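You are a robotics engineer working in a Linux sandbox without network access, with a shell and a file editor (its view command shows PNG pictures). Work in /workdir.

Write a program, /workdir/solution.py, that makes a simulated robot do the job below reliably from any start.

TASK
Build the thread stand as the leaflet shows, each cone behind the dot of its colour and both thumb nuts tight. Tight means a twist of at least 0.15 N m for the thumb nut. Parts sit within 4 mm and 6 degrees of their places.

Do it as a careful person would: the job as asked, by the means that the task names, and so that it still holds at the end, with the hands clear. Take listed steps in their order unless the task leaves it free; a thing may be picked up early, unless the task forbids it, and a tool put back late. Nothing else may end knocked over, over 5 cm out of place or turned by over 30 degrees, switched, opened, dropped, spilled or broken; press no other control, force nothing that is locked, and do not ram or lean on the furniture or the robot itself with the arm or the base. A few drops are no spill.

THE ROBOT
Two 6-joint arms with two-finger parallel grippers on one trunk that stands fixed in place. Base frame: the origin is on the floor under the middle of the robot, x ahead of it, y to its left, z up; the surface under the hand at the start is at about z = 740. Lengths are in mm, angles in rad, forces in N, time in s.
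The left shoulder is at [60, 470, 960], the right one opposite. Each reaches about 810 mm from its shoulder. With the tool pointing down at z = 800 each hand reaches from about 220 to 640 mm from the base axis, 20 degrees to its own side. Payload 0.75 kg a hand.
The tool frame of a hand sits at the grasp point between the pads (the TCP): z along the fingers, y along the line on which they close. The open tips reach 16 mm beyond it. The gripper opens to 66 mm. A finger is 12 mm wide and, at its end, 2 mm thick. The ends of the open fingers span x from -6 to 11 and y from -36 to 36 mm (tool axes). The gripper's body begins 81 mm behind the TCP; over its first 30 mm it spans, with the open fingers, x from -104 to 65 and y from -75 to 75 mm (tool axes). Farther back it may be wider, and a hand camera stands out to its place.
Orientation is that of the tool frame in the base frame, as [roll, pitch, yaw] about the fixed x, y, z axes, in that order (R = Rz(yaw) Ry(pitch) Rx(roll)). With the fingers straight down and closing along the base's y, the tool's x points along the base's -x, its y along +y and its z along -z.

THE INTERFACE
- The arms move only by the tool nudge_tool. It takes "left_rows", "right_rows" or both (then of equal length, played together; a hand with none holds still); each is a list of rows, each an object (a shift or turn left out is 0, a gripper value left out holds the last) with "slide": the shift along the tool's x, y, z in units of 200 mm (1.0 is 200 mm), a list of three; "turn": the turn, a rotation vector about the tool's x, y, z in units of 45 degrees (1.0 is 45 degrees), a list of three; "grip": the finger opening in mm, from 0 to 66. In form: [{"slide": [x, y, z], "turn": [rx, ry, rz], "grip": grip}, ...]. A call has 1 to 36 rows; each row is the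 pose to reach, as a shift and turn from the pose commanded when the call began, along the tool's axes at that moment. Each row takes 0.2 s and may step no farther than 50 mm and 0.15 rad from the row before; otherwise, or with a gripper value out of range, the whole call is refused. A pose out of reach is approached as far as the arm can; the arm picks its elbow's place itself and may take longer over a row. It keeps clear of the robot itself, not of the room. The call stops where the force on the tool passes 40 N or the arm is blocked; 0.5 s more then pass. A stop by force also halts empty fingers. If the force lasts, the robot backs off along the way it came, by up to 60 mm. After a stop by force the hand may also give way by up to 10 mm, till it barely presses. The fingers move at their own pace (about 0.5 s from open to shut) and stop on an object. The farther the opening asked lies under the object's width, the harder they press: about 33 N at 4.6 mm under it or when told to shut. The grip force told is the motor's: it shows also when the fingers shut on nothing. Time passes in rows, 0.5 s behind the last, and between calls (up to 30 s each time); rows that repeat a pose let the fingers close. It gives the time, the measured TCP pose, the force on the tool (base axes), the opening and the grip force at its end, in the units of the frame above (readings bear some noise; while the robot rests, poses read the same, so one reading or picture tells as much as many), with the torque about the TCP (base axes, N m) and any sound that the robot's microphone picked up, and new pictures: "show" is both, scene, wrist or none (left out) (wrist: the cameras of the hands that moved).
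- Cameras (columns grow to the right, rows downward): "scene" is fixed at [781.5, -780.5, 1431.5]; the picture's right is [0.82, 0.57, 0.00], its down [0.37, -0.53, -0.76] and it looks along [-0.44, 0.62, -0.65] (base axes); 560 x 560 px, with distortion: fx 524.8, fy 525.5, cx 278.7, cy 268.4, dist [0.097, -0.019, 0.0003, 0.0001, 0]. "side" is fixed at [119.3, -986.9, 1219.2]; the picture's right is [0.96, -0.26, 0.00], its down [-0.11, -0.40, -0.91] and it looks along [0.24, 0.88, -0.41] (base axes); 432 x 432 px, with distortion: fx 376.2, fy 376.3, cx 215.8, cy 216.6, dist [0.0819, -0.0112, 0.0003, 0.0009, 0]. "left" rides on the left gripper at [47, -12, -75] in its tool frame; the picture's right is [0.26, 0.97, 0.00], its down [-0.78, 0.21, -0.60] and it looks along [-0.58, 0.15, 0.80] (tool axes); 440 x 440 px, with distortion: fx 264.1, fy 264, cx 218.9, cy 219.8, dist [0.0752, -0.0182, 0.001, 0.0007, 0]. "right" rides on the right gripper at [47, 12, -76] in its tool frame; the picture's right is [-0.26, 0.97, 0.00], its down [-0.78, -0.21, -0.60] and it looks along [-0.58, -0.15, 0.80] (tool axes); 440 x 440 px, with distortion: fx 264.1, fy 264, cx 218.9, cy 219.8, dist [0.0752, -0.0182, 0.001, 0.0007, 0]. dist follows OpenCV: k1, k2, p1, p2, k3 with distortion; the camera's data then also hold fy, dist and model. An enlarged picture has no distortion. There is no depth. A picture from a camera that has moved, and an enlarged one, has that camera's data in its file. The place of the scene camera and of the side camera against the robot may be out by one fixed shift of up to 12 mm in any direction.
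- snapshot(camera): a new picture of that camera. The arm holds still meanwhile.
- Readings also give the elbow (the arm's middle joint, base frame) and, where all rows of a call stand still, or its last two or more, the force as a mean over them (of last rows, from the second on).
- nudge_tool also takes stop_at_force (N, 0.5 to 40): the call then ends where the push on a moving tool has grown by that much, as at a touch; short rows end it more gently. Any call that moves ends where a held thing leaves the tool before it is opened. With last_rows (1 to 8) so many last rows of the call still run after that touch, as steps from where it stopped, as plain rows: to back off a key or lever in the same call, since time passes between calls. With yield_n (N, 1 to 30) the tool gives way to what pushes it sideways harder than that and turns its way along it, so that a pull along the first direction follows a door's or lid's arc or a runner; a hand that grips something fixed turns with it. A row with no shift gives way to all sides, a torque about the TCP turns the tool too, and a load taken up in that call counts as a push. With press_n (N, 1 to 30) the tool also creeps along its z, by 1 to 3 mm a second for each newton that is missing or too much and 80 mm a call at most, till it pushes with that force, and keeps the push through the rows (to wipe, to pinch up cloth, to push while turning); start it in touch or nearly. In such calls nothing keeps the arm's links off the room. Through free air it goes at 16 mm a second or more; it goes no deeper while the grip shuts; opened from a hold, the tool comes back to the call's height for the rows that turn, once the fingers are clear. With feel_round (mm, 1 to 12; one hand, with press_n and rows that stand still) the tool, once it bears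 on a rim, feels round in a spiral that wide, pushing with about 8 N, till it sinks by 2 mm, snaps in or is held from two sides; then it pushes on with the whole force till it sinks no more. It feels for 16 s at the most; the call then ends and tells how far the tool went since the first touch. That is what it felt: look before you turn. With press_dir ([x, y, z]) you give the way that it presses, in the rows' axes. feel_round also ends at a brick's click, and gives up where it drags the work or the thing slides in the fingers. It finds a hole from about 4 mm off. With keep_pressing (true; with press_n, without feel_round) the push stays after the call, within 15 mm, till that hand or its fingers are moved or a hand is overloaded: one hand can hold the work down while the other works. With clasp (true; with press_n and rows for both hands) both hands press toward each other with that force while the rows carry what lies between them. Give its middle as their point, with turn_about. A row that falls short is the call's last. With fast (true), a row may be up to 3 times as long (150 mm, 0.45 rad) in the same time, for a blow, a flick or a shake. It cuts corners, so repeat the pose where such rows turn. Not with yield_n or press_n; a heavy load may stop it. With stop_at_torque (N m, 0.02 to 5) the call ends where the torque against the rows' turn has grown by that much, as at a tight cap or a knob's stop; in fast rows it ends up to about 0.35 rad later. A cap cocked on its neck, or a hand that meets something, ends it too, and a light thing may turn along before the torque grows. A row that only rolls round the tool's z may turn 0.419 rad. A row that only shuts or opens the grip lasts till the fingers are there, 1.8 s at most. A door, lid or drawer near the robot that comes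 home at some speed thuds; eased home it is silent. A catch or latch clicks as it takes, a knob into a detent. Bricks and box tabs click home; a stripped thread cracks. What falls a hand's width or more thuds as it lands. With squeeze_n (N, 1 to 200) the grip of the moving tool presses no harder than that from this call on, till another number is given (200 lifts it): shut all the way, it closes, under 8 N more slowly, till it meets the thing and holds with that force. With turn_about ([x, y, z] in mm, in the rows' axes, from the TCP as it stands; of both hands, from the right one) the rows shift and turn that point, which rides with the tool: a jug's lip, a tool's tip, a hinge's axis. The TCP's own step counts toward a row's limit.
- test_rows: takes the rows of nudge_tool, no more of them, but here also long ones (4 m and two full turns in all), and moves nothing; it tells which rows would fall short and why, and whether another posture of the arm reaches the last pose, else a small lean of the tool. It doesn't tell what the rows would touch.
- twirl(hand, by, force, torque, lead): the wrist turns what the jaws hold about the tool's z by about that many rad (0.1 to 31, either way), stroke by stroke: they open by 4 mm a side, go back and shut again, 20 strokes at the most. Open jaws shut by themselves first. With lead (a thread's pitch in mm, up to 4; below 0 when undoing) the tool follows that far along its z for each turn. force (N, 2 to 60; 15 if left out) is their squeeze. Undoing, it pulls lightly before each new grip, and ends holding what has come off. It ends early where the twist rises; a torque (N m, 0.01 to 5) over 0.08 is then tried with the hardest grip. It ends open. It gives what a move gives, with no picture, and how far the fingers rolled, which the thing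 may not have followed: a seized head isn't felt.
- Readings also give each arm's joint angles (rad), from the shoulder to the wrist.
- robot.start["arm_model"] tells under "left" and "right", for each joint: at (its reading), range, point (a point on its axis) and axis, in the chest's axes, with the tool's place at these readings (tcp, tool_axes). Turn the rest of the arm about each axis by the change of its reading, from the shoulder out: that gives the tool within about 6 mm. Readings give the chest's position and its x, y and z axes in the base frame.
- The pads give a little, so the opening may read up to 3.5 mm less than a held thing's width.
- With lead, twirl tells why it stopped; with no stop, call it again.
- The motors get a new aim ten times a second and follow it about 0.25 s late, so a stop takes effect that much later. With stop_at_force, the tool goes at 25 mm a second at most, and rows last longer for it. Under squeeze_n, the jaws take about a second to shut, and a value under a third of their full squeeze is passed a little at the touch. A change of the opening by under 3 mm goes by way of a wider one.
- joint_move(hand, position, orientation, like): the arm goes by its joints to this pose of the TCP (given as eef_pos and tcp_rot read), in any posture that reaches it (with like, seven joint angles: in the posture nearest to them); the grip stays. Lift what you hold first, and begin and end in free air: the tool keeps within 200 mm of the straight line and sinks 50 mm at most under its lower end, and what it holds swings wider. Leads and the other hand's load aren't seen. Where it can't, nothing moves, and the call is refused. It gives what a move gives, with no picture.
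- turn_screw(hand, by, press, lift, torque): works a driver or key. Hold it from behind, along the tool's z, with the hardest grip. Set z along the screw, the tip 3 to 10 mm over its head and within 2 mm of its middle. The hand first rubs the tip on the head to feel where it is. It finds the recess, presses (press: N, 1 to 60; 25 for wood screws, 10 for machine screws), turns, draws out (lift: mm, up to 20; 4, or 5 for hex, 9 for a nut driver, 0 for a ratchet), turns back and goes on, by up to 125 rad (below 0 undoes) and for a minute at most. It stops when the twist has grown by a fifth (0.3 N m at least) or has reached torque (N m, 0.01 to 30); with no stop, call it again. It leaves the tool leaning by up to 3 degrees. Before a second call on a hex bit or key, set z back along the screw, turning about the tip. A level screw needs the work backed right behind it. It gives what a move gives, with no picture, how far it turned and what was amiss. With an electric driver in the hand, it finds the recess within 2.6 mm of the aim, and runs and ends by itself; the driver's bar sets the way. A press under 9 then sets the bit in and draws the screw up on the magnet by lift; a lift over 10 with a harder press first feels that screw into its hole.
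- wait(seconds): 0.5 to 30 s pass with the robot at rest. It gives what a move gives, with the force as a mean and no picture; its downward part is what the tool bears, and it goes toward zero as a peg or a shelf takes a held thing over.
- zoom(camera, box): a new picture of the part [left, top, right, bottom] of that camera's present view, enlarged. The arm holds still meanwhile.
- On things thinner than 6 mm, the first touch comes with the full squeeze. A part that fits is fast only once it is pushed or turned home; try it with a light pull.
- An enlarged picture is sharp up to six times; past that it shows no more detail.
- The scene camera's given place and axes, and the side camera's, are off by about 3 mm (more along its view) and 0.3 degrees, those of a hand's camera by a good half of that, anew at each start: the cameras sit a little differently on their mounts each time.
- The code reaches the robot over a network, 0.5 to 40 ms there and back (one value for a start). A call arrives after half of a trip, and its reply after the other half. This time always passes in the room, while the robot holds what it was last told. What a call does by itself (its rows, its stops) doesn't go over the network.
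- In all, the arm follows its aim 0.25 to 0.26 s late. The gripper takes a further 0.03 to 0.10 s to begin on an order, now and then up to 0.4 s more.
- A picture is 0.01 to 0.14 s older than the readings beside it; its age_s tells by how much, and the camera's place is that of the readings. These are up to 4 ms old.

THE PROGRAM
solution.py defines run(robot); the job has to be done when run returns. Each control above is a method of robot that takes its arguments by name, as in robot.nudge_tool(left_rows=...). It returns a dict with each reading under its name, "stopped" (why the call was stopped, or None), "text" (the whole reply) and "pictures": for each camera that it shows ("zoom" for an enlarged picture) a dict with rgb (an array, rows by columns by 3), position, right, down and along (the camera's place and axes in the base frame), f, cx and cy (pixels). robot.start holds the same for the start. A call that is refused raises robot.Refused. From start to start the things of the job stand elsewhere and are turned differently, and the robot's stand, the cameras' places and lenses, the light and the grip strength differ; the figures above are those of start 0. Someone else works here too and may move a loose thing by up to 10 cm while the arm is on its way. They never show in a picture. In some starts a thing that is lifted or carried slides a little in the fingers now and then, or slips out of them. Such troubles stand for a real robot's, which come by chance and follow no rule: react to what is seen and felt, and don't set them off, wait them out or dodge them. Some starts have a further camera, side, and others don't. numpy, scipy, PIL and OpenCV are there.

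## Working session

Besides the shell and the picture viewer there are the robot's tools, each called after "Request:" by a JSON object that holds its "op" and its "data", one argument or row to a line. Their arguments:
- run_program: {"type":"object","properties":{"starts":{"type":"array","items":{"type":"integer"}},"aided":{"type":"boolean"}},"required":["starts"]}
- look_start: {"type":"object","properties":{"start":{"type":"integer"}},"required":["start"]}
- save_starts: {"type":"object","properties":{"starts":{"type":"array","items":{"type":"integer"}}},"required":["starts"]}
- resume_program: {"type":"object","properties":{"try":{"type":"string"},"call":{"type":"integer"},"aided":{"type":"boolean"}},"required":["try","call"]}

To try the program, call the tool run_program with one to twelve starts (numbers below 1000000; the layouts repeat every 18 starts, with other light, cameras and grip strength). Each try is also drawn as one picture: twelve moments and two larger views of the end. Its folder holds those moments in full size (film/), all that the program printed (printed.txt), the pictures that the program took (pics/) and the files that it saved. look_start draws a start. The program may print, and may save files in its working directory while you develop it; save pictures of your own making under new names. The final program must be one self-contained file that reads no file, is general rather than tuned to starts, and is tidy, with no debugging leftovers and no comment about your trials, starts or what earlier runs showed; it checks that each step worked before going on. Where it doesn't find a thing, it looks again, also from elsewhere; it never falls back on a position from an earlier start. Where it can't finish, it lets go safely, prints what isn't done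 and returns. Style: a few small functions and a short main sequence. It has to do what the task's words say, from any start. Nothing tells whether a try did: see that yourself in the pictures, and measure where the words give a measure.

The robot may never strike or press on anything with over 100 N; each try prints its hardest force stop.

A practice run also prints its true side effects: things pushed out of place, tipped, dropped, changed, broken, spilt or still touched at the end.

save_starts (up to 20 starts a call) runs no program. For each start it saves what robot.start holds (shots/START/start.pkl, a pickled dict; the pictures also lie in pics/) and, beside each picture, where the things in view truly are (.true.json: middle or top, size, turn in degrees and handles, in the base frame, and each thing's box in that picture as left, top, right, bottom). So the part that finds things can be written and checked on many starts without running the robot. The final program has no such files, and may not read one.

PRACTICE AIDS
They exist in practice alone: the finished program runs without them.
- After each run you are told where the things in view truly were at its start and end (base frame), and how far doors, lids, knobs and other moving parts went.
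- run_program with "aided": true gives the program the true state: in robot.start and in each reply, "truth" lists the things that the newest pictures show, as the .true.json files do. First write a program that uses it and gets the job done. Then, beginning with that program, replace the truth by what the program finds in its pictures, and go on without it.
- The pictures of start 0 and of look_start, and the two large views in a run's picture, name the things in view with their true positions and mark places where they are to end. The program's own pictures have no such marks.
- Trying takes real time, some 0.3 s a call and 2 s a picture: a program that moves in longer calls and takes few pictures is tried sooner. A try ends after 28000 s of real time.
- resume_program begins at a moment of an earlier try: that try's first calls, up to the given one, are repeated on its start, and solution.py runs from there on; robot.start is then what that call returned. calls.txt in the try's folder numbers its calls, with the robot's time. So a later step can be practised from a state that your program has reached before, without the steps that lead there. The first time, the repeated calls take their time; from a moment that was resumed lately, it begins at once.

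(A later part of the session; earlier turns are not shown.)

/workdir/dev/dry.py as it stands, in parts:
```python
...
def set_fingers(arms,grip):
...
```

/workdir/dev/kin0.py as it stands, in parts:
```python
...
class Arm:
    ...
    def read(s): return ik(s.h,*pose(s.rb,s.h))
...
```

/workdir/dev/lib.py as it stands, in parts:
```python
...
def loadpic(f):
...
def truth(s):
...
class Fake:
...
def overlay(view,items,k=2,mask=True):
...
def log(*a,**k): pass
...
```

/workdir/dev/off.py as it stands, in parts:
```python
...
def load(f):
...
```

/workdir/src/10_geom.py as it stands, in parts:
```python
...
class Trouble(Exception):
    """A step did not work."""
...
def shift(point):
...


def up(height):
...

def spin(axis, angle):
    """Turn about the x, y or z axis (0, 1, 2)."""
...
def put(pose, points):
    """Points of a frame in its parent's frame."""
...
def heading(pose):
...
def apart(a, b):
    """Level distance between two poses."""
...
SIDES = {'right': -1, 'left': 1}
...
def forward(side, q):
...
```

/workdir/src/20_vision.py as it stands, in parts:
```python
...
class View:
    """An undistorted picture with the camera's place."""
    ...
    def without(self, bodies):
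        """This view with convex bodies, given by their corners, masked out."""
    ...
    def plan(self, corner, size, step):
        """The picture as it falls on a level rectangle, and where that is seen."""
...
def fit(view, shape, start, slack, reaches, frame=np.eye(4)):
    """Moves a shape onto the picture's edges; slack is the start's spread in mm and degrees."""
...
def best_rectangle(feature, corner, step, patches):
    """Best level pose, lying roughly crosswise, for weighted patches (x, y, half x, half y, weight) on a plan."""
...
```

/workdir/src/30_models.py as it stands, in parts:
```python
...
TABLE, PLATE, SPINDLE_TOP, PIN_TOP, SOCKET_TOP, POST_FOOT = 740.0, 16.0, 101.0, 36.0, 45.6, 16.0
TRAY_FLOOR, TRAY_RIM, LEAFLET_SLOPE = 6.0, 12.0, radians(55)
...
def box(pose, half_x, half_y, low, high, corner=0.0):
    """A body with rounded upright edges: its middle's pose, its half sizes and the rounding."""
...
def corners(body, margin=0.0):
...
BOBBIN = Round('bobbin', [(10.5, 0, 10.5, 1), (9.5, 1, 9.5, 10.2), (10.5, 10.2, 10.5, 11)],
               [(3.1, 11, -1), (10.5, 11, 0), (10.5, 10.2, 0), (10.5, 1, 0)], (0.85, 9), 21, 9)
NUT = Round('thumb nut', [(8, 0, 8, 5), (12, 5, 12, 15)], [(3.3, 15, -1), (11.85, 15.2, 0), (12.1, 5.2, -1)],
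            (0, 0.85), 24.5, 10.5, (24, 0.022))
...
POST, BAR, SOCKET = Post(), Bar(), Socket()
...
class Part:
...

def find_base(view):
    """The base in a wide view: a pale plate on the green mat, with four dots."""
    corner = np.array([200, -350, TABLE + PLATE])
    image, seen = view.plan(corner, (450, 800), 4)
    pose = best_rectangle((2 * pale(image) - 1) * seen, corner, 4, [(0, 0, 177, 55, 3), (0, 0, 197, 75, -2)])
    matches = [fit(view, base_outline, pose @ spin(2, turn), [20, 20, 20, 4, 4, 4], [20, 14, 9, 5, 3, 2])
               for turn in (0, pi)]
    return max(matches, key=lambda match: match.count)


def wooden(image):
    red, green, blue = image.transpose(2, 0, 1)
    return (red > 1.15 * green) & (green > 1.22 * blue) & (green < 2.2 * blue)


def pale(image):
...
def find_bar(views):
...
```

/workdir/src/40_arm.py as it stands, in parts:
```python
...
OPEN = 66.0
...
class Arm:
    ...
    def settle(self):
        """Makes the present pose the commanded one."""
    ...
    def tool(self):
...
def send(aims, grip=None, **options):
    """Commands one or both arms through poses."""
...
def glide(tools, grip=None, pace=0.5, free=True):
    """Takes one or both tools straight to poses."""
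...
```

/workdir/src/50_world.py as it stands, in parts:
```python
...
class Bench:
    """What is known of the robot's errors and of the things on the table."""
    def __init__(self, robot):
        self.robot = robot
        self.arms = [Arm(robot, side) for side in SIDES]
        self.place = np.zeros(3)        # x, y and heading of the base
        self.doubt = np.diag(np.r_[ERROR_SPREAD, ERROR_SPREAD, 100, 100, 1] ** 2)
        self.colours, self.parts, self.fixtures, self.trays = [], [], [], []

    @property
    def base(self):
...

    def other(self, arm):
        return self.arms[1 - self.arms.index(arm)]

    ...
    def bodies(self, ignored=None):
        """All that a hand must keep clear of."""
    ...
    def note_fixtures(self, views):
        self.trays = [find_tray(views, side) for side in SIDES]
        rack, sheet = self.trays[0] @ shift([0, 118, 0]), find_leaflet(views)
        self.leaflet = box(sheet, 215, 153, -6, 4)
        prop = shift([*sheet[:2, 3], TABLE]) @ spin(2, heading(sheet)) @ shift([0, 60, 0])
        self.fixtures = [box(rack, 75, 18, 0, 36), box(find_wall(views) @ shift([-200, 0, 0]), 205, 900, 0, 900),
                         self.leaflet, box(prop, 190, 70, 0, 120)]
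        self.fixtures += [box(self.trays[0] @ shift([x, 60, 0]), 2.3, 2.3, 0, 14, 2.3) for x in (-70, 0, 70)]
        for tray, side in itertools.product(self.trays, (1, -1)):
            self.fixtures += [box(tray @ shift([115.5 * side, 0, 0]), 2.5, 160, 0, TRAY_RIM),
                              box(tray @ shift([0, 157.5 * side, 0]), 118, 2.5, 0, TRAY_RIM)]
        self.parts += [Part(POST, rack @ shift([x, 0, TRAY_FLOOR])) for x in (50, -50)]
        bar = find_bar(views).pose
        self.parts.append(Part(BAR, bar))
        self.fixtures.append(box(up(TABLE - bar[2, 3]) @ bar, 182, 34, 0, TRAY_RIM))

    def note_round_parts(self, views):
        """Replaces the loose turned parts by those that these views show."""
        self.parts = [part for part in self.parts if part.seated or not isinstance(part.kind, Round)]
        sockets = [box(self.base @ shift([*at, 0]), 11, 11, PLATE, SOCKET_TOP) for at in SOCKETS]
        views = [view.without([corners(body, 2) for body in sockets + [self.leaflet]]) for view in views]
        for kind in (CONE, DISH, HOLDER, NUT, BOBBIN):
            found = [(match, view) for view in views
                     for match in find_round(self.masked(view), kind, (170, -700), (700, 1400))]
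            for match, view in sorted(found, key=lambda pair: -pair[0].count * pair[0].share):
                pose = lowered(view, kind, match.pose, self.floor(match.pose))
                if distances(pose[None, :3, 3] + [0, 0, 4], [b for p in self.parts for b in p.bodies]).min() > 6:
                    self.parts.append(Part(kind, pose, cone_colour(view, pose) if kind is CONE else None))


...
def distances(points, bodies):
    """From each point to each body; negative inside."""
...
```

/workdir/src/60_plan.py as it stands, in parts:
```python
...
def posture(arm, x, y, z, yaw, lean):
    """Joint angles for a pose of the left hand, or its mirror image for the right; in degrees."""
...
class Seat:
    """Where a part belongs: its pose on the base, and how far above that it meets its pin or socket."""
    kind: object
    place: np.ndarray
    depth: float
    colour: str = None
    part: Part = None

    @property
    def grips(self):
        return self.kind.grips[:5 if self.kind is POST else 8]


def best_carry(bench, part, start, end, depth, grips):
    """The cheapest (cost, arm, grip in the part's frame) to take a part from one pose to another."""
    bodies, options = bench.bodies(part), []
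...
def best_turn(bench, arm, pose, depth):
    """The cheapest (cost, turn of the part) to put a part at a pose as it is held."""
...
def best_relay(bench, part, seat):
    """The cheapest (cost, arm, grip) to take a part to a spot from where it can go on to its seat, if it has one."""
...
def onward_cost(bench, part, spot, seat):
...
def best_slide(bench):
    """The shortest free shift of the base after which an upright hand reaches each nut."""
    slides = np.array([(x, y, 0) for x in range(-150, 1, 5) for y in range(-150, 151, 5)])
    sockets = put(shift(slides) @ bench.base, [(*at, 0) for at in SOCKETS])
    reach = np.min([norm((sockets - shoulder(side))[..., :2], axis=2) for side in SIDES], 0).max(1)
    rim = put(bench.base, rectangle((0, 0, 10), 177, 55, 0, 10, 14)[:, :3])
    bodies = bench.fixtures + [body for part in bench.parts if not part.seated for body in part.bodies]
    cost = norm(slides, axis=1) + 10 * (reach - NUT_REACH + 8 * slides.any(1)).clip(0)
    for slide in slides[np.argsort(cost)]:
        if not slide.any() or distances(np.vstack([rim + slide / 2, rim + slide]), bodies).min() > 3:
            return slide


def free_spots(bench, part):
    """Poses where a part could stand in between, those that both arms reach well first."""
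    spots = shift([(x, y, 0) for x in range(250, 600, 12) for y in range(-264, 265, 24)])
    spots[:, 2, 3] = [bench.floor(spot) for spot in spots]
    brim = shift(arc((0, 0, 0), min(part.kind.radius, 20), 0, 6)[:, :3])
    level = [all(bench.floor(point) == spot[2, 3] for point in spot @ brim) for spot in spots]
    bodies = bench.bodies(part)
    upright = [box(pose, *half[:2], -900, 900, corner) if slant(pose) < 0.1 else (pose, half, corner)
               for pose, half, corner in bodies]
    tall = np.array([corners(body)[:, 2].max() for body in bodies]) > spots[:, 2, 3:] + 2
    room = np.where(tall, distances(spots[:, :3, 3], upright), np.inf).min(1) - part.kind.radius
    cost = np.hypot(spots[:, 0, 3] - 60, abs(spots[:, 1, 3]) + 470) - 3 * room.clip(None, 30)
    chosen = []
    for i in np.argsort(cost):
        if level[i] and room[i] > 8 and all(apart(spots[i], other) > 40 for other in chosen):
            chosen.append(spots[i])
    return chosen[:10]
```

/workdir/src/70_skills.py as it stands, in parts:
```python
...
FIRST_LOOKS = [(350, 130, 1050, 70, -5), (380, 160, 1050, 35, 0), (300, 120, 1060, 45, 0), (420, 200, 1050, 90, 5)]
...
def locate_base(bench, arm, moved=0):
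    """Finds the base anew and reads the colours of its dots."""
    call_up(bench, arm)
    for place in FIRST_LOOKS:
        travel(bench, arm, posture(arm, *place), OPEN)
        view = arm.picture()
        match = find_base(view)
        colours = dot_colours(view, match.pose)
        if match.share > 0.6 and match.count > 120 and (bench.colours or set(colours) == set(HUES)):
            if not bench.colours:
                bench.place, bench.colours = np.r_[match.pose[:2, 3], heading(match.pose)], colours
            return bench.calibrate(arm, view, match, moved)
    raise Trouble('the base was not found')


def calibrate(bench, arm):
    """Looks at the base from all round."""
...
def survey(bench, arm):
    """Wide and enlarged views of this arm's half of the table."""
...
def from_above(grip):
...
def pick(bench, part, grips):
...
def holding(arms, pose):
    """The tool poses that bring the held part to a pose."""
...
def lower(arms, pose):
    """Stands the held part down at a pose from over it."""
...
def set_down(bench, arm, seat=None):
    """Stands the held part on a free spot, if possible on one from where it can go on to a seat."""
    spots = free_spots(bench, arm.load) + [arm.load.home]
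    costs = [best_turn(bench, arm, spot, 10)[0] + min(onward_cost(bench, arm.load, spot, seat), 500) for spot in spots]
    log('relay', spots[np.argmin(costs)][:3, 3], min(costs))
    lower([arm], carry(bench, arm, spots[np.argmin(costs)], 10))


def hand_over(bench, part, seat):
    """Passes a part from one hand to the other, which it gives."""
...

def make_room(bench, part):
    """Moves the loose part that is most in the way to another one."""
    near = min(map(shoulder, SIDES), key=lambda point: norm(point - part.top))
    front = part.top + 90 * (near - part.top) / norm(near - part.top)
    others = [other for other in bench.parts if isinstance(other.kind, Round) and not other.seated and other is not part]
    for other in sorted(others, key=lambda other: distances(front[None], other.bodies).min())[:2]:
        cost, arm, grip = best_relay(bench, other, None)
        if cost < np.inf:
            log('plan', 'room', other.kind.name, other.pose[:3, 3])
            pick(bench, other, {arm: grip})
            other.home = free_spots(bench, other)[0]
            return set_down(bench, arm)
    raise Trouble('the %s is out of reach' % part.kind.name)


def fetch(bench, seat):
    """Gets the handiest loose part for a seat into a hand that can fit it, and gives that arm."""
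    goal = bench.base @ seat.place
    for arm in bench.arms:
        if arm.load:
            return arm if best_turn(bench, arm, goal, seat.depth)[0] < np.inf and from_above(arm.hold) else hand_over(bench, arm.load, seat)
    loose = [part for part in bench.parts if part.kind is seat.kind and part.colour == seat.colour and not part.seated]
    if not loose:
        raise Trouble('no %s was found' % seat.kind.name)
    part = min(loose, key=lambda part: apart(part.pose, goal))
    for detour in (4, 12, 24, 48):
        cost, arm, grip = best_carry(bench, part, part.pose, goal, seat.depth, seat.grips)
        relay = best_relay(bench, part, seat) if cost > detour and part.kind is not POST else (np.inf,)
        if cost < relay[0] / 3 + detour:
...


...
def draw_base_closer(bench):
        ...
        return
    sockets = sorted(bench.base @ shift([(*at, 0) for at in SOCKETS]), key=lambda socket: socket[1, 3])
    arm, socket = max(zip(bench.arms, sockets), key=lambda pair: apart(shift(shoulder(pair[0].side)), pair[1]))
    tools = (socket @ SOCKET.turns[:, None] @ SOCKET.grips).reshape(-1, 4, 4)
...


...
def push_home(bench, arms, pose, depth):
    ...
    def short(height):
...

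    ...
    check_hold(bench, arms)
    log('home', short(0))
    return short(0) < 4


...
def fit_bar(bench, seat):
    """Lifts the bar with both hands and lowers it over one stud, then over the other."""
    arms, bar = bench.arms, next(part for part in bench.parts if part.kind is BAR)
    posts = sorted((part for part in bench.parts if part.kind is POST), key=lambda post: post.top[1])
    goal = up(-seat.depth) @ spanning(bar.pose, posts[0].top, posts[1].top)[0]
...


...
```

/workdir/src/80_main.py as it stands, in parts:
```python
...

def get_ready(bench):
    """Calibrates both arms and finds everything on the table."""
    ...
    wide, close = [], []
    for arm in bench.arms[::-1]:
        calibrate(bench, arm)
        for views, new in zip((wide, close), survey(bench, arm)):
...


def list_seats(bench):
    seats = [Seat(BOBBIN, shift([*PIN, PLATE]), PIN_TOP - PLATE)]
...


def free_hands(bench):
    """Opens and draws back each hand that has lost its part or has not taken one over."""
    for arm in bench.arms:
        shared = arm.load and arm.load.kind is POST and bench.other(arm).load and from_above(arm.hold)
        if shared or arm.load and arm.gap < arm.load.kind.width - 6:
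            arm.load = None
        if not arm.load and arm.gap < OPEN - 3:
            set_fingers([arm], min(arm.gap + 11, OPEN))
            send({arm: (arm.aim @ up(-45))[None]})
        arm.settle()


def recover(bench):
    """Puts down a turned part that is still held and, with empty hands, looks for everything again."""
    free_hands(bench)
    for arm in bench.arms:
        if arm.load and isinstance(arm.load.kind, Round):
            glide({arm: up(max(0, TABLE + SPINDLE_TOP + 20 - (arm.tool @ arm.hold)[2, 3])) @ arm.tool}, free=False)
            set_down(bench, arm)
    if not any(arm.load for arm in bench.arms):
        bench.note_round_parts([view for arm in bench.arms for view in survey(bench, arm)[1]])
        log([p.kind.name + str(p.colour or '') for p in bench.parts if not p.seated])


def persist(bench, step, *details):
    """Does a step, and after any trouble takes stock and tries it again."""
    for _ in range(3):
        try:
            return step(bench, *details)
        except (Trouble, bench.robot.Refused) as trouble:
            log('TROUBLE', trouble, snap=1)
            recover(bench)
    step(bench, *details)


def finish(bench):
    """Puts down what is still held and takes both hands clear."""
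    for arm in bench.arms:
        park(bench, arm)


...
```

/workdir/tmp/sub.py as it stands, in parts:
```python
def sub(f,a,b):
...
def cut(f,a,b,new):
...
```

```bash
cd /workdir && cat dev/dry.py tmp/t12.py dev/state.py dev/lib.py tmp/sub.py tmp/tr.sh tmp/eng.py; cat tmp/t21.py
```

```text
exec(open('/workdir/dev/lib.py').read())
KINDS={k.name:k for k in (BOBBIN,NUT,DISH,HOLDER,CONE,POST,BAR)}
def drybench(n):
    B=Bench(Fake(n)); B.colours=['blue','red','green','yellow']
    B.place,B.trays,B.fixtures,B.leaflet,P=pickle.load(open(f'/workdir/tmp/bench{n}.pkl','rb')); B.parts=[Part(KINDS[k],p,c) for k,p,c in P]; return B
TIME=[0]; LOGS=[]
def follow(paths,grip=None,pace=2.0,free=True):
    TIME[0]+=.7+.2*((np.max([a.lengths(p) for a,p in paths.items()],0)/pace).astype(int)+1).sum()
    if pace==.6: LOGS.append('tight')
    for a,p in paths.items():
        if leeway(p[-1]).min()<-.05 and pace<.6: LOGS.append('UNREACH%s'%np.degrees(p[-1]).round())
        a.errors=a.errors*0; a.play=a.play*0; a.reading=np.array(p[-1]); a.gap=a.gap if grip is None else grip
LAST=[None]
def set_fingers(arms,grip):
    for a in arms: a.gap=grip or LAST[0].kind.width
def measure(bench,arm,part,*a,**k):
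    LAST[0]=part; v=arm.start_view; v.pose=arm.tool@arm.mount; return Match(part.pose,1,100)
Bench.sight_base=lambda *a,**k:True
def log(*a,**k):
    if a[0] in('relay','direct','plan'): LOGS.append(' '.join(str(np.round(x)) if not isinstance(x,str) else x[0] for x in a).replace('.0',''))
exec(open('dev/dry.py').read()); exec(open('dev/state.py').read())
def dry(B,n):
    t=time.time(); TIME[0]=0; LOGS.clear(); seat=None
    try:
        B.place[:2]+=best_slide(B)[:2]*.7
        for seat in list_seats(B):
            LOGS.append(seat.kind.name[0].upper()); (fit_bar if seat.kind is BAR else fit_on)(B,seat)
    except Trouble as e: print('!!!!',seat.kind.name,e)
    print(n,round(TIME[0]),round(time.time()-t),' '.join(l.replace(' ','') for l in LOGS if len(sys.argv)>2 or l[0] in 'tUpr'),flush=True)
for n in eval(sys.argv[1]):
    if os.path.exists(f'tmp/state{n}.pkl'): dry(load_state(Bench(Fake(n)),f'tmp/state{n}.pkl'),n)
def save_state(B,f):
    ix=lambda p:None if p is None else B.parts.index(p)
    pickle.dump(({k:v for k,v in B.__dict__.items() if k not in('robot','arms','parts','seats')},[(p.kind.name,{k:v for k,v in p.__dict__.items() if k!='kind'}) for p in B.parts],
      [({k:v for k,v in a.__dict__.items() if k not in('robot','reply','start_view','load')},ix(a.load),a.start_view.lens) for a in B.arms]),open(f,'wb'))
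def load_state(B,f):
    d,P,A=pickle.load(open(f,'rb')); K={k.name:k for k in (BOBBIN,NUT,DISH,HOLDER,CONE,POST,BAR)}
    B.__dict__.update(d); B.parts=[]
    for k,v in P: p=Part(K[k],v['pose']); p.__dict__.update(v); B.parts.append(p)
    for a,(v,i,lens) in zip(B.arms,A): a.__dict__.update(v); a.load=None if i is None else B.parts[i]; a.start_view.lens=lens
    return B
import os,sys,glob,json,pickle,time
os.environ['OPENBLAS_NUM_THREADS']='1'
for f in sorted(glob.glob('/workdir/src/*.py')): exec(compile(open(f).read(),f,'exec'))
sys.path.insert(0,'/workdir/tmp')
from mont import mont
np.set_printoptions(precision=2,suppress=True,linewidth=170)
def loadpic(f):
    d=json.load(open(f[:-4]+'.json')); d['rgb']=cv2.imread(f)[:,:,::-1].copy(); return d
def truth(s):
    T={}
    for f in glob.glob(f'/workdir/shots/{s%18}/pics/*.true.json'):
        for t in json.load(open(f))['things']: T[(t['name'],*t['centre'])]=t
    return list(T.values())
class Fake:
    def __init__(s,n=0): s.start=pickle.load(open(f'/workdir/shots/{n}/start.pkl','rb'))
    def zoom(s,camera,box): return {'pictures':{'zoom':s.start['pictures'][camera]}}
def overlay(view,items,k=2,mask=True):
    im=view.image.copy()
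    if mask: im[view.covered>0]=im[view.covered>0]*.7+[40,0,0]
    im=cv2.resize(im.clip(0,255).astype(np.uint8),None,fx=k,fy=k,interpolation=cv2.INTER_CUBIC)
    for shape,pose,col in items:
        e,p,n=projected(view,shape,pose)
        for a in p: cv2.circle(im,tuple(((a+.5)*k).astype(int)),1,col,-1)
    return im
def views(run):
    V,place,err=pickle.load(open(f'/workdir/runs/{run}/views.pkl','rb')); out=[]
    for s,t,d in V:
        v=object.__new__(View); v.__dict__.update(d); v.image=v.image.astype(np.float32); v.side=s; v.tag=t; out.append(v)
    return out,place,err
def log(*a,**k): pass
def loadv(f):
    s,d,pose,extra=pickle.load(open(f,'rb')); v=object.__new__(View); v.__dict__.update(d)
    v.image=cv2.imdecode(v.image,-1).astype(np.float32); v.covered=cv2.imdecode(v.covered,-1); v.s=s; v.found=pose; v.extra=extra; v.file=f; return v
def sub(f,a,b):
    f='/workdir/'+f; s=open(f).read(); assert s.count(a)==1,(f,a[:60],s.count(a)); open(f,'w').write(s.replace(a,b))
def cut(f,a,b,new):
    f='/workdir/'+f; s=open(f).read(); i=s.index(a); j=s.index(b,i+1) if b else len(s); open(f,'w').write(s[:i]+new+s[j:])
#!/bin/bash
# tr.sh run [n context lines] [max troubles]: first troubles of each start
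for d in /workdir/runs/$1*; do echo "## $(basename $d) $(grep -c TROUBLE $d/out.txt) troubles"; grep -v -e ' steer ' $d/out.txt | grep -m ${3:-1} -B ${2:-3} -e TROUBLE -e FAIL -e CRASH | sed 's/@persist>//' | cut -c1-170; done
import glob,re,sys,collections,numpy as np
R=collections.defaultdict(list)
for f in sorted(glob.glob('/workdir/runs/%s*/out.txt'%sys.argv[1])):
    kind=lean=None;n=0;bs=0
    for l in open(f):
        w=l.split(); num=lambda:[float(x) for x in re.findall(r'-?\d+\.?\d*',l.split(w[2],1)[1])]
        if w[2]=='===': kind=w[4]
        if w[2]=='hold': lean=num()[3]
        if w[2]=='base': bs=num()[0]>.65 and num()[1]>60
        if w[2]=='engage':
            v=num(); n=1 if v[0]==0 and v[1]==0 else n+1
            if v[4]<-4 or n==4: R[kind,int(round(lean/10)*10)].append(('%d'%n if v[4]<-4 else 'X')+('' if bs else '?'))
for k in sorted(R): print(*k,' '.join(R[k]))
exec(open('dev/lib.py').read())
import collections
K={k.name.split()[0]:k for k in (BOBBIN,NUT,DISH,HOLDER,CONE,POST,BAR,SOCKET,STUD)}
def cases(pat='024*'):
    out=[]
    for d in sorted(glob.glob('runs/'+pat)):
        prev=''
        for l in open(d+'/out.txt'):
            w=l.split()
            if w[2]=='steer': continue
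            if w[2]=='measure':
                f=d+'/v%04d.pkl'%int(w[0]); s,dd,pose,ex=pickle.load(open(f,'rb')); bel,tool,base,held=ex[:4]; k=K[w[3]]
                side=not from_above(inv(bel)@tool)
                out.append((k,'side' if side and k is POST else 'held' if held else 'seated' if prev in('home','stroke') else 'air' if k is POST and bel[2,3]>800 else 'hover',f))
            prev=w[2]
    return out
def shrunk(v,f):
    if f>=1: return v
    w=object.__new__(View); w.__dict__.update(v.__dict__); w.size=int(v.size*f); f=w.size/v.size
    w.image=cv2.resize(v.image,(w.size,)*2,interpolation=cv2.INTER_AREA); w.covered=cv2.resize(v.covered,(w.size,)*2,interpolation=cv2.INTER_AREA)
    w.lens=np.array([[f,0,f/2-.5],[0,f,f/2-.5],[0,0,1]])@v.lens; return w
def old(view,kind,pose,spread,rise,tilt,tool):
    slack=[4, 4, rise, tilt, tilt, 5]
    blur = max(1.0, spread * view.scale(put(tool, [0, 0, 60])) / 10)
    start = best_of(view, kind.outline, around(pose, spread, 15), blur)
    start = best_of(view, kind.outline, start @ up(np.linspace(-3 * rise, 3 * rise, 49)), blur)
    near, far = fit_part(view, kind, pose, slack, [4, 3, 3]), fit_part(view, kind, start, slack, [14, 10, 6, 4, 3])
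    return far if far.count > 1.1 * near.count else near
def new(view,kind,pose,spread,rise,tilt,tool,tries=4,good=.75):
    slack=[4, 4, rise, tilt, tilt, 5]; rng=np.random.default_rng(0)
    pivot=shift(projected(view,kind.outline,pose)[0][:,:3].mean(0)); blur=max(1.5,spread*view.scale((pose@pivot)[:3,3])/9)
    best=fit_part(view,kind,pose,slack,[4,3,3])
    for i in range(tries):
        start=pose
        for size in (1,.35):
            steps=rng.uniform(-size,size,(500,6))*[spread,spread,2*rise,*radians([2*tilt,2*tilt,0])]; steps[250]=0
            start=best_of(view,kind.outline,start@pivot@twist(steps)@inv(pivot),max(1.2,blur*size**.7))
        m=fit_part(view,kind,shift(start[:3,3]-pose[:3,3])@pose if tilt<.5 else start,slack,[[14,10,6,4,3],[6,4,3,3]][i%2])
        if m.count>1.08*best.count: best=m
        if best.share>good and i: break
    return best
def params(k,sit): return {'side':(3,.1,2),'held':(3,3,min(2,(k.height+k.radius)/50)),'seated':(3,4,.3),'air':(12,4,2),'hover':(6,.1,.3) if k in(SOCKET,STUD) else (12,4,.3)}[sit]
if __name__=='__main__' and len(sys.argv)>1:
    G=collections.defaultdict(list)
    for k,sit,f in cases(): G[k.name,sit].append((k,sit,f))
    rng=np.random.default_rng(1); AL=eval(sys.argv[1]); T=np.zeros(len(AL))
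    for key in sorted(G):
        R=[]
        for k,sit,f in G[key][::max(1,len(G[key])//25)]:
            v=loadv(f); bel,tool=v.extra[:2]; p=params(k,sit); bel=shift(rng.normal(size=3)*[p[0]/3,p[0]/3,p[1]/2.5])@bel
            sc=v.scale(put(bel,projected(v,k.outline,bel)[0][:,:3].mean(0))); r=[]
            for i,(fn,cap) in enumerate(AL):
                t=time.time(); r.append(fn(shrunk(v,cap/sc),k,bel,*p,tool).share); T[i]+=time.time()-t
            R.append(r)
        R=np.sort(R,0); print('%-18s'%' '.join(key),len(R),'sc %.1f'%sc,*['| %.2f %.2f %.2f m%.2f'%(*R[[0,1,min(3,len(R)-1)],i],R[:,i].mean()) for i in range(len(AL))])
    print(T)
```

View /workdir/start0/pics/000_scene.png

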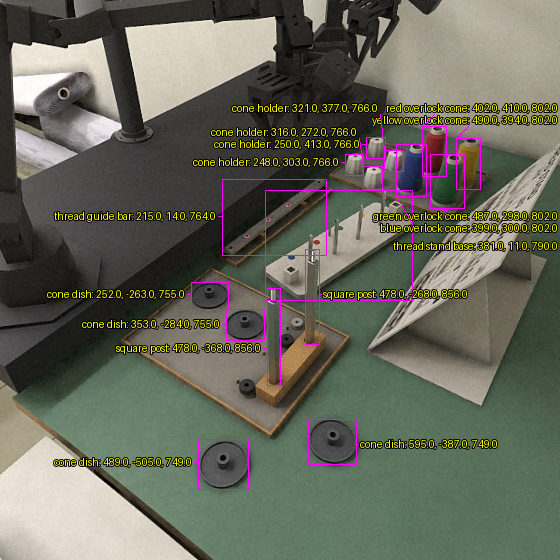

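```bash
cd /workdir && cat > tmp/e.py <<'EOF'
exec(open('/workdir/tmp/sub.py').read())
sub('src/60_plan.py','''    bodies = bench.fixtures + [body for part in bench.parts if not part.seated for body in part.bodies]
''','')
sub('src/60_plan.py','''distances(np.vstack([rim + slide / 2, rim + slide]), bodies).min() > 3''','''distances(np.vstack(np.linspace(rim, rim + slide, 9)[1:]), bench.fixtures).min() > 3''')
sub('src/60_plan.py','''    bodies = bench.bodies(part)
    upright =''','''    bodies = bench.bodies(part) + bench.reserved
    upright =''')
sub('src/50_world.py','''        self.colours, self.parts, self.fixtures, self.trays = [], [], [], []
''','''        self.colours, self.parts, self.fixtures, self.trays = [], [], [], []
        self.reserved = []              # room where nothing is to be set down
''')
sub('src/50_world.py','''    def other(self, arm):
''','''    @property
    def loose(self):
        """The turned parts that stand on the table."""
        return [part for part in self.parts if isinstance(part.kind, Round) and not part.seated]

    def other(self, arm):
''')
sub('src/50_world.py','''[part for part in self.parts if part.seated or not isinstance(part.kind, Round)]''','''[part for part in self.parts if part not in self.loose]''')
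cut('src/70_skills.py','def make_room','def fetch','''def move_aside(bench, parts, room):
    """Moves the first of these parts that a hand can take out of a room."""
    bench.reserved = [room]
    for part in parts:
        cost, arm, grip = best_relay(bench, part, None)
        if cost < np.inf:
            log('plan', 'room', part.kind.name, part.pose[:3, 3])
            pick(bench, part, {arm: grip})
            set_down(bench, arm)
            break
    bench.reserved = []


def make_room(bench, part):
    """Moves the loose part that is most in the way to another one."""
    near = min(map(shoulder, SIDES), key=lambda point: norm(point - part.top))
    front = part.top + 90 * (near - part.top) / norm(near - part.top)
    others = sorted(set(bench.loose) - {part}, key=lambda other: distances(front[None], other.bodies).min())
    move_aside(bench, others[:2], box(shift(front), 120, 120, 0, 1, 120))


''')
sub('src/70_skills.py','''    costs = [best_turn(bench, arm, spot, 10)[0] + min(onward_cost(bench, arm.load, spot, seat), 500) for spot in spots]
''','''    costs = [best_turn(bench, arm, spot, 10)[0] + min(onward_cost(bench, arm.load, spot, seat), 500) for spot in spots]
    costs[-1] += 1000
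''')
sub('src/70_skills.py','''        if arm.load:
            return arm if best_turn(bench, arm, goal, seat.depth)[0] < np.inf and from_above(arm.hold) else hand_over(bench, arm.load, seat)
''','''        if arm.load:
            fits = best_turn(bench, arm, goal, seat.depth)[0] < np.inf and from_above(arm.hold)
            return arm if fits or seat.kind is not POST else hand_over(bench, arm.load, seat)
''')
sub('src/70_skills.py','''        return
    sockets = sorted(bench.base''','''        return
    lane = box(shift(slide[:3, 3] / 2) @ bench.base, *(abs(slide[:3, 3] @ bench.base[:3, :2]) / 2 + [187, 65]), 0, 50)
    for part in bench.loose:
        if distances(part.pose[None, :3, 3], [lane]).min() < part.kind.radius:
            move_aside(bench, [part], lane)
    sockets = sorted(bench.base''')
sub('src/70_skills.py','''    log('home', short(0))
    return short(0) < 4
''','''    log('home', short(0), apart(arms[0].load.pose, pose))
    return short(0) < 4 and apart(arms[0].load.pose, pose) < 9
''')
cut('src/80_main.py','def free_hands',None,'''def free_hands(bench):
    """Opens and draws back each hand that has lost its part or has not taken one over."""
    for arm in bench.arms:
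        arm.settle()
        shared = arm.load and arm.load.kind is POST and bench.other(arm).load and from_above(arm.hold)
        if shared or arm.load and arm.gap < arm.load.kind.width - 6:
            arm.load = None
        if not arm.load and arm.gap < OPEN - 3:
            set_fingers([arm], min(arm.gap + 11, OPEN))
            send({arm: (arm.aim @ up(-45))[None]})


def put_away(bench):
    """Lays a held bar back where it was, or stands any other held part on a free spot."""
    arms = [arm for arm in bench.arms if arm.load]
    if arms:
        part, pose = arms[0].load, arms[0].tool @ arms[0].hold
        clear = TABLE + (POST_FOOT + 240 if part.kind in (BAR, NUT) else SPINDLE_TOP + 20)
        glide({arm: up(np.clip(clear - pose[2, 3], 0, 110)) @ arm.tool for arm in arms}, free=False)
        if part.kind is BAR:
            glide(holding(arms, up(arms[0].tool[2, 3] - part.home[2, 3]) @ part.home), free=False)
            lower(arms, part.home)
        else:
            set_down(bench, arms[0])


def recover(bench):
    """Puts down a turned part that is still held and, with empty hands, looks for everything again."""
    free_hands(bench)
    if any(arm.load and isinstance(arm.load.kind, Round) for arm in bench.arms):
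        put_away(bench)
    if not any(arm.load for arm in bench.arms):
        locate_base(bench, bench.arms[1], 100)
        look_around(bench)


def persist(bench, step, *details):
    """Does a step, and after any trouble takes stock and tries it again."""
    for attempt in range(ATTEMPTS):
        try:
            if attempt:
                recover(bench)
            return step(bench, *details)
        except (Trouble, bench.robot.Refused) as trouble:
            log('TROUBLE', trouble, snap=1)
            if attempt == ATTEMPTS - 1:
                raise


def finish(bench):
    """Puts down what is still held and takes both hands clear."""
    for step in (free_hands, put_away, *(partial(park, arm=arm) for arm in bench.arms)):
        try:
            step(bench)
        except (Trouble, bench.robot.Refused) as trouble:
            print('While clearing the hands: %s.' % trouble)


def run(robot):
    bench, todo = Bench(robot), []
    try:
        get_ready(bench)
        todo = list_seats(bench)
        while todo:
            log('=== seat', todo[0].kind.name, todo[0].place[:3, 3])
            persist(bench, fit_bar if todo[0].kind is BAR else fit_on, todo[0])
            if todo[0].kind is NUT:
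                persist(bench, tighten, todo[0])
            if todo.pop(0).kind is BOBBIN:
                persist(bench, draw_base_closer)
        print('The thread stand is built.')
    except (Trouble, robot.Refused) as trouble:
        log('FAIL', trouble)
        print('Stopped: %s. Not done: %s.' % (trouble, ', '.join(seat.kind.name for seat in todo) or 'everything'))
    finish(bench)
''')
cut('src/80_main.py','def get_ready','def list_seats','''ATTEMPTS = 5


def look_around(bench):
    """Finds everything that is not yet on the stand."""
    wide, close = (sum(views, []) for views in zip(*(survey(bench, arm) for arm in bench.arms[::-1])))
    if not bench.trays:
        bench.note_fixtures(wide)
    bench.note_bar(wide)
    bench.note_round_parts(close)
    log([p.kind.name + str(p.colour or '') for p in bench.parts if not p.seated])


def get_ready(bench):
    """Calibrates both arms and finds everything on the table."""
    bench.fixtures = [box(shift([600, side * 500, 0]), 170, 360, 0, 990) for side in (1, -1)]
    for arm in bench.arms:
        calibrate(bench, arm)
    look_around(bench)


''')
EOF
python3 tmp/e.py; cat dev/tail_f.py; cat tmp/t11.py; cat tmp/t23.py; python3 - <<'EOF'
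exec(open('/workdir/dev/lib.py').read())
for n in range(18):
    T=truth(n); print(n,[(t['name'][7:11],*np.round(t['centre']).astype(int).tolist(),round(t.get('turn',t.get('yaw_deg',0)) or 0)) for t in T if 'thread' in t['name']])
print(T[0])
EOF
```

```text
main=run
def run(robot):
    rb=OUT[1]=Rec(robot)
    try: main(rb); log('END',snap=1)
    except Exception as e: log('CRASH',repr(e),traceback.extract_tb(e.__traceback__)[-1].lineno,snap=1); print('CRASH',repr(e))
    finally: rb.save()
exec(open('dev/lib.py').read())
for n in (0,1,3,5,7,9,13,16):
    V,pl,err=views(f'012_start{n}'); B=Bench(Fake(n)); B.place=pl; B.colours=['blue','red','green','yellow']; t=time.time()
    for v in V: v.pose=up(2)@v.pose
    B.note_fixtures([v for v in V if v.tag in('survey','first')]); B.note_round_parts([v for v in V if v.tag=='tile'])
    s=f"{n} wall {put(B.fixtures[1][0],[200,0,0])[1]:.0f} "+''.join((p.colour or p.kind.name)[0] for p in B.parts)+' %.0fs '%(time.time()-t); t=time.time()
    pickle.dump((B.place,B.trays,B.fixtures,B.leaflet,[(p.kind.name,p.pose,p.colour) for p in B.parts]),open(f'tmp/bench{n}.pkl','wb'))
    for seat in []:
        goal=B.base@seat.place; part=min([p for p in B.parts if p.kind is seat.kind and p.colour==seat.colour and not p.seated],key=lambda p:apart(p.pose,goal))
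        d=lambda r:'%s%.0f(%.0f)'%(r[1].side[0],np.degrees(np.arcsin(-r[2][2,0])),r[0])
        r=best_carry(B,part,part.pose,goal,seat.depth,part.kind.grips[:8])
        if r[0]<np.inf: s+=' '+d(r)
        else:
            for spot in free_spots(B,part):
                a=best_carry(B,part,part.pose,spot,30,part.kind.grips); b=best_carry(B,part,spot,goal,seat.depth,part.kind.grips[:8])
                if a[0]+b[0]<np.inf: s+=f' {d(a)}>{spot[0,3]:.0f},{spot[1,3]:.0f}>{d(b)}'; break
            else: s+=' FAIL'
        part.pose=goal; part.seated=True
    print(s,'%.0fs'%(time.time()-t))
exec(open('dev/dry.py').read()); exec(open('dev/state.py').read())
import collections
for n in range(18):
    if not os.path.exists(f'tmp/state{n}.pkl'): continue
    B=load_state(Bench(Fake(n)),f'tmp/state{n}.pkl'); T=truth(n)
    e=[min(norm(p.pose[:2,3]-t['centre'][:2]) for t in T) for p in B.parts if p.kind not in(NUT,BOBBIN)]
    print(n,''.join(str(c) for c in collections.Counter(p.kind.name for p in B.parts).values()),np.sort(e)[-3:].round(1),[p.pose[:3,3].round().tolist() for p in B.parts if p.kind in (NUT,BOBBIN)])
0 [('stan', 381, 11, 790, 0), ('guid', 215, 14, 764, 0)]
1 [('stan', 450, 66, 790, 0), ('guid', 257, 64, 764, 0)]
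2 [('stan', 452, 58, 790, 0), ('guid', 278, 52, 764, 0)]
3 [('stan', 445, 44, 790, 0), ('guid', 261, 72, 764, 0)]
4 [('stan', 438, 75, 790, 0), ('guid', 298, 64, 764, 0)]
5 [('stan', 462, 57, 790, 0), ('guid', 278, 49, 764, 0)]
6 [('stan', 459, 60, 790, 0), ('guid', 250, 79, 764, 0)]
7 [('stan', 449, 119, 790, 0), ('guid', 284, 98, 764, 0)]
8 [('stan', 470, 2, 790, 0), ('guid', 324, -1, 764, 0)]
9 [('stan', 375, 3, 790, 0), ('guid', 229, 20, 764, 0)]
10 [('stan', 459, 110, 790, 0), ('guid', 278, 107, 764, 0)]
11 [('stan', 388, 56, 790, 0), ('guid', 255, 56, 764, 0)]
12 [('stan', 431, 76, 790, 0), ('guid', 263, 82, 764, 0)]
13 [('stan', 388, 68, 790, 0), ('guid', 282, 53, 764, 0)]
14 [('stan', 409, 10, 790, 0), ('guid', 237, 29, 764, 0)]
15 [('stan', 408, 108, 790, 0), ('guid', 235, 109, 764, 0)]
16 [('stan', 411, 8, 790, 0), ('guid', 235, 10, 764, 0)]
17 [('stan', 447, 116, 790, 0), ('guid', 274, 119, 764, 0)]
{'name': 'thread stand base', 'centre': [447.0, 116.0, 790.0], 'size': [354.0, 110.0, 101.0], 'yaw': -106.0, 'tilt': 0, 'foot_top_z': [740.0, 841.0], 'box': [-8, 14, 243, 213]}
```

```bash
cd /workdir && cat > tmp/e.py <<'EOF'
exec(open('/workdir/tmp/sub.py').read())
sub('src/80_main.py','survey(bench, arm) for arm in bench.arms[::-1]','survey(bench, arm) for arm in bench.arms')
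sub('src/80_main.py','''    for arm in bench.arms:
        calibrate(bench, arm)''','''    for arm in bench.arms[::-1]:
        calibrate(bench, arm)''')
sub('src/80_main.py','''        locate_base(bench, bench.arms[1], 100)
''','''        locate_base(bench, bench.arms[0], 100)
''')
sub('src/50_world.py','''        bar = find_bar(views).pose
        self.parts.append(Part(BAR, bar))
        self.fixtures.append(box(up(TABLE - bar[2, 3]) @ bar, 182, 34, 0, TRAY_RIM))
''','''
    def note_bar(self, views):
        match = find_bar(views)
        log('bar', match.share, match.count, match.pose[:3, 3])
        if match.share > 0.4 and not any(part.kind is BAR and part.seated for part in self.parts):
            self.parts = [part for part in self.parts if part.kind is not BAR] + [Part(BAR, match.pose)]
            self.fixtures.append(box(up(TABLE - match.pose[2, 3]) @ match.pose, 182, 34, 0, TRAY_RIM))
''')
sub('src/70_skills.py','''    arms, bar = bench.arms, next(part for part in bench.parts if part.kind is BAR)
''','''    arms, bar = bench.arms, choose(bench, seat)
''')
sub('src/70_skills.py','''    loose = [part for part in bench.parts if part.kind is seat.kind and part.colour == seat.colour and not part.seated]
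    if not loose:
        raise Trouble('no %s was found' % seat.kind.name)
    part = min(loose, key=lambda part: apart(part.pose, goal))
''','''    part = choose(bench, seat)
''')
sub('src/70_skills.py','''def fetch(bench, seat):
    """Gets the handiest loose part for a seat into a hand that can fit it, and gives that arm."""''','''def choose(bench, seat):
    """The nearest part that suits a seat."""
    suited = [part for part in bench.parts if part.kind is seat.kind and part.colour == seat.colour and not part.seated]
    if not suited:
        raise Trouble('no %s was found' % seat.kind.name)
    return min(suited, key=lambda part: apart(part.pose, bench.base @ seat.place))


def fetch(bench, seat):
    """Gets a part for a seat into a hand that can fit it, and gives that arm."""''')
cut('src/30_models.py','def find_base','def wooden','''def find_base(view, cargo):
    """The base in a wide view: a pale plate on the green mat, which may bear bodies given by their corners."""
    corner = np.array([200, -350, TABLE + PLATE])
    image, seen = view.plan(corner, (450, 800), 4)
    pose = best_rectangle((2 * pale(image) - 1) * seen, corner, 4, [(0, 0, 177, 55, 3), (0, 0, 197, 75, -2)])
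    matches = []
    for start in pose @ spin(2, np.array([0, pi])):
        for slack, reaches in (([20, 20, 20, 4, 4, 4], [20, 14, 9]), ([8, 8, 8, 2, 2, 2], [9, 5, 3, 2])):
            match = fit(view.without([put(start, body) for body in cargo]), base_outline, start, slack, reaches)
            start = match.pose
        matches.append(match)
    return max(matches, key=lambda match: match.count)


''')
sub('src/70_skills.py','''    for place in FIRST_LOOKS:
''','''    cargo = [put(inv(bench.base), corners(body, 2)) for part in bench.parts if part.seated for body in part.bodies]
    for place in FIRST_LOOKS:
''')
sub('src/70_skills.py','''        match = find_base(view)
''','''        match = find_base(view, cargo)
        log('locate', arm.side, match.share, match.count, view=view, shape=base_outline, pose=match.pose)
''')
EOF
python3 tmp/e.py; grep -n -B1 -A1 -e TROUBLE runs/024_start26/out.txt | head -20;  grep -c . runs/024_start26/calls.txt; ls runs/024_start26/pics | sed -n 1,8p; cat dev/replay.py
```

```text
229-321 323s === seat holder [-36.5 11. 34. ]
230:321 323s TROUBLE the holder is out of reach @persist>fit_on>fetch>bring_closer
231-389 355s post post guide bar conered coneblue conegreen coneyellow holder holder thumb nut thumb nut
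232:389 355s TROUBLE the holder is out of reach @persist>fit_on>fetch>bring_closer
233-453 390s post post guide bar coneblue conered conegreen coneyellow holder holder thumb nut thumb nut
234:453 390s TROUBLE the holder is out of reach @persist>fit_on>fetch>bring_closer
235-517 427s post post guide bar coneblue conered conegreen coneyellow holder holder thumb nut thumb nut
523
000_left.json
000_left.png
000_right.json
000_right.png
000_scene.json
000_scene.png
000_side.json
000_side.png
# usage: replay.py run call[,call..] -> runs/RUN/state<call>.pkl (bench state just before the call after it)
import os,sys,glob,pickle,tempfile
os.environ['OPENBLAS_NUM_THREADS']='1'
R='/workdir/runs/'+sys.argv[1]; CALLS=sorted(map(int,sys.argv[2].split(',')))
exec(compile(open(R+'/solution.py').read(),R+'/solution.py','exec'))
exec(open('/workdir/dev/state.py').read())
os.chdir(tempfile.mkdtemp())
OLD=pickle.load(open(R+'/log.pkl','rb')); PICS=sorted(glob.glob(R+'/pics/*_zoom.png'),key=lambda f:int(os.path.basename(f).split('_')[0]))
rgb=lambda f:cv2.imread(f)[:,:,::-1].copy()
BB=[]; init=Bench.__init__
def init2(s,r): init(s,r); BB.append(s)
Bench.__init__=init2
class Replay:
    class Refused(Exception): pass
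    def __init__(s):
        s.start=OLD[0][2]; s.i=0
        for k,v in s.start['pictures'].items(): v['rgb']=rgb(f'{R}/pics/000_{k}.png')
    def __getattr__(s,name):
        def f(**kw):
            if kw.get('camera')=='scene' and kw.get('box')==[130,70,530,470]: return {'pictures':{'zoom':{'rgb':rgb(PICS.pop(0))}}}
            if s.i in CALLS:
                save_state(BB[0],f'{R}/state{s.i}.pkl')
                if s.i==CALLS[-1]: os._exit(0)
            s.i+=1; n,k,r,_=OLD[s.i]; assert n==name,(s.i,n,name)
            if name=='zoom': r['pictures']['zoom']['rgb']=rgb(PICS.pop(0))
            return r
        return f
run(Replay()); print('ran to the end',open('out.txt').read()[-200:])
```

```bash
cd /workdir && cat > tmp/t24.py <<'EOF'
exec(open('dev/lib.py').read())
def zooms(run):
    R='runs/'+run; L=pickle.load(open(R+'/log.pkl','rb')); P=sorted(glob.glob(R+'/pics/*_zoom.png'),key=lambda f:int(os.path.basename(f).split('_')[0]))
    P=[f for f in P if json.load(open(f[:-4]+'.json'))['position'][2]<1400]
    return [(i,k,r,f) for (i,k,r),f in zip([(i,k,r) for i,(n,k,r,_) in enumerate(L) if n=='zoom'],P)]
if __name__=='__main__':
  ims=[]
  for run,N in (('024_start26',7),('024_start29',13),('024_start18',0),('024_start27',0),('024_start33',0)):
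    B=Bench(Fake(0)); B.colours=['blue','red','green','yellow']; B.place=np.array([400,0,-pi/2]); S=list_seats(B)
    for i,k,r,f in zooms(run):
        p=r['pictures']['zoom']; arm=B.arms[k['camera']=='left']
        if k['box']==[0,0,440,440] and norm((forward(arm.side,posture(arm,*FIRST_LOOKS[0]))@arm.mount)[:3,3]-p['position'])<45 and (i<150 or N):
            cargo=[corners(b,2) for s in S[:N*(i>150)] for b in Part(s.kind,s.place).bodies]
            v=View(loadpic(f)); m=find_base(v,cargo); print(run,i,k['camera'],len(cargo),round(m.share,2),m.count,m.pose[:3,3],np.degrees(heading(m.pose)).round())
            if i>150: ims.append(overlay(v,[(base_outline,m.pose,(255,0,255))],1))
  cv2.imwrite('tmp/a.png',np.hstack([ims[0],ims[1],ims[-2],ims[-1]])[:,:,::-1])
EOF
python3 tmp/t24.py; python3 tmp/t11.py 2>&1 | tail -9
```

```text
024_start26 3 left 0 0.89 231 [468.44  12.25 734.25] -95.0
024_start26 48 left 0 0.91 249 [468.63  11.95 734.39] -95.0
024_start26 54 right 0 0.95 258 [458.38   6.36 745.38] -92.0
024_start26 99 right 0 0.97 262 [458.4    6.77 745.37] -92.0
024_start26 355 right 17 0.98 193 [459.12   7.24 745.29] -92.0
024_start26 386 left 17 0.84 156 [468.82  12.31 734.66] -95.0
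024_start26 419 right 17 0.97 185 [459.21   6.67 745.24] -92.0
024_start26 450 left 17 0.88 152 [469.    12.37 734.29] -95.0
024_start26 483 right 17 0.97 190 [458.63   7.27 745.27] -92.0
024_start26 514 left 17 0.88 162 [469.17  12.38 734.29] -95.0
024_start29 3 left 0 0.9 241 [358.3   51.91 739.73] -93.0
024_start29 5 left 0 0.9 229 [360.45  46.89 744.87] -93.0
024_start29 50 left 0 0.98 271 [358.64  52.13 739.41] -93.0
024_start29 56 right 0 0.97 258 [387.4   68.77 738.95] -90.0
024_start29 101 right 0 0.98 267 [386.88  67.57 739.04] -90.0
024_start29 582 right 47 0.92 135 [386.48  66.98 739.3 ] -90.0
024_start29 613 left 47 0.38 67 [ 345.08 -182.36  762.92] -86.0
024_start29 648 right 47 0.93 134 [386.77  67.35 739.41] -90.0
024_start29 679 left 47 0.44 68 [ 347.5  -157.63  779.77] -86.0
024_start29 714 right 47 0.93 135 [386.7   67.38 739.21] -90.0
024_start29 745 left 47 0.4 66 [ 349.2  -164.1   780.89] -86.0
024_start18 3 left 0 0.97 268 [387.94   0.71 739.43] -103.0
024_start18 48 left 0 0.87 245 [387.18   1.76 739.13] -103.0
024_start18 54 right 0 0.98 267 [368.33   5.13 737.47] -101.0
024_start18 99 right 0 0.97 263 [367.91   5.6  738.09] -101.0
024_start27 3 left 0 0.97 258 [390.63  20.67 730.01] 99.0
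024_start27 48 left 0 0.96 254 [391.21  20.29 730.4 ] 99.0
024_start27 54 right 0 0.89 240 [363.64   7.66 740.56] 100.0
024_start27 99 right 0 0.93 249 [363.53   8.01 741.12] 100.0
024_start33 3 left 0 0.85 220 [381.41  99.38 738.74] 81.0
024_start33 48 left 0 0.86 217 [382.73  97.78 738.99] 82.0
024_start33 54 right 0 0.94 242 [404.73  94.1  730.49] 85.0
024_start33 99 right 0 0.93 242 [404.61  93.72 731.04] 85.0
0 wall 630 ppbygrddddhhhhttb 8s  0s
1 wall 675 ppyrbgddddhhhhttb 8s  0s
3 wall 685 ppygrbddddhhhhttb 8s  0s
5 wall 670 ppgbryddddhhhhttb 8s  0s
7 wall 725 ppbyrgddddhhhhttb 8s  0s
9 wall 620 pprybgddddhhhhttb 8s  0s
13 wall 675 ppgybrddddhhhhttb 8s  0s
16 wall 620 ppybrgddddhhhhttb 8s  0s
```

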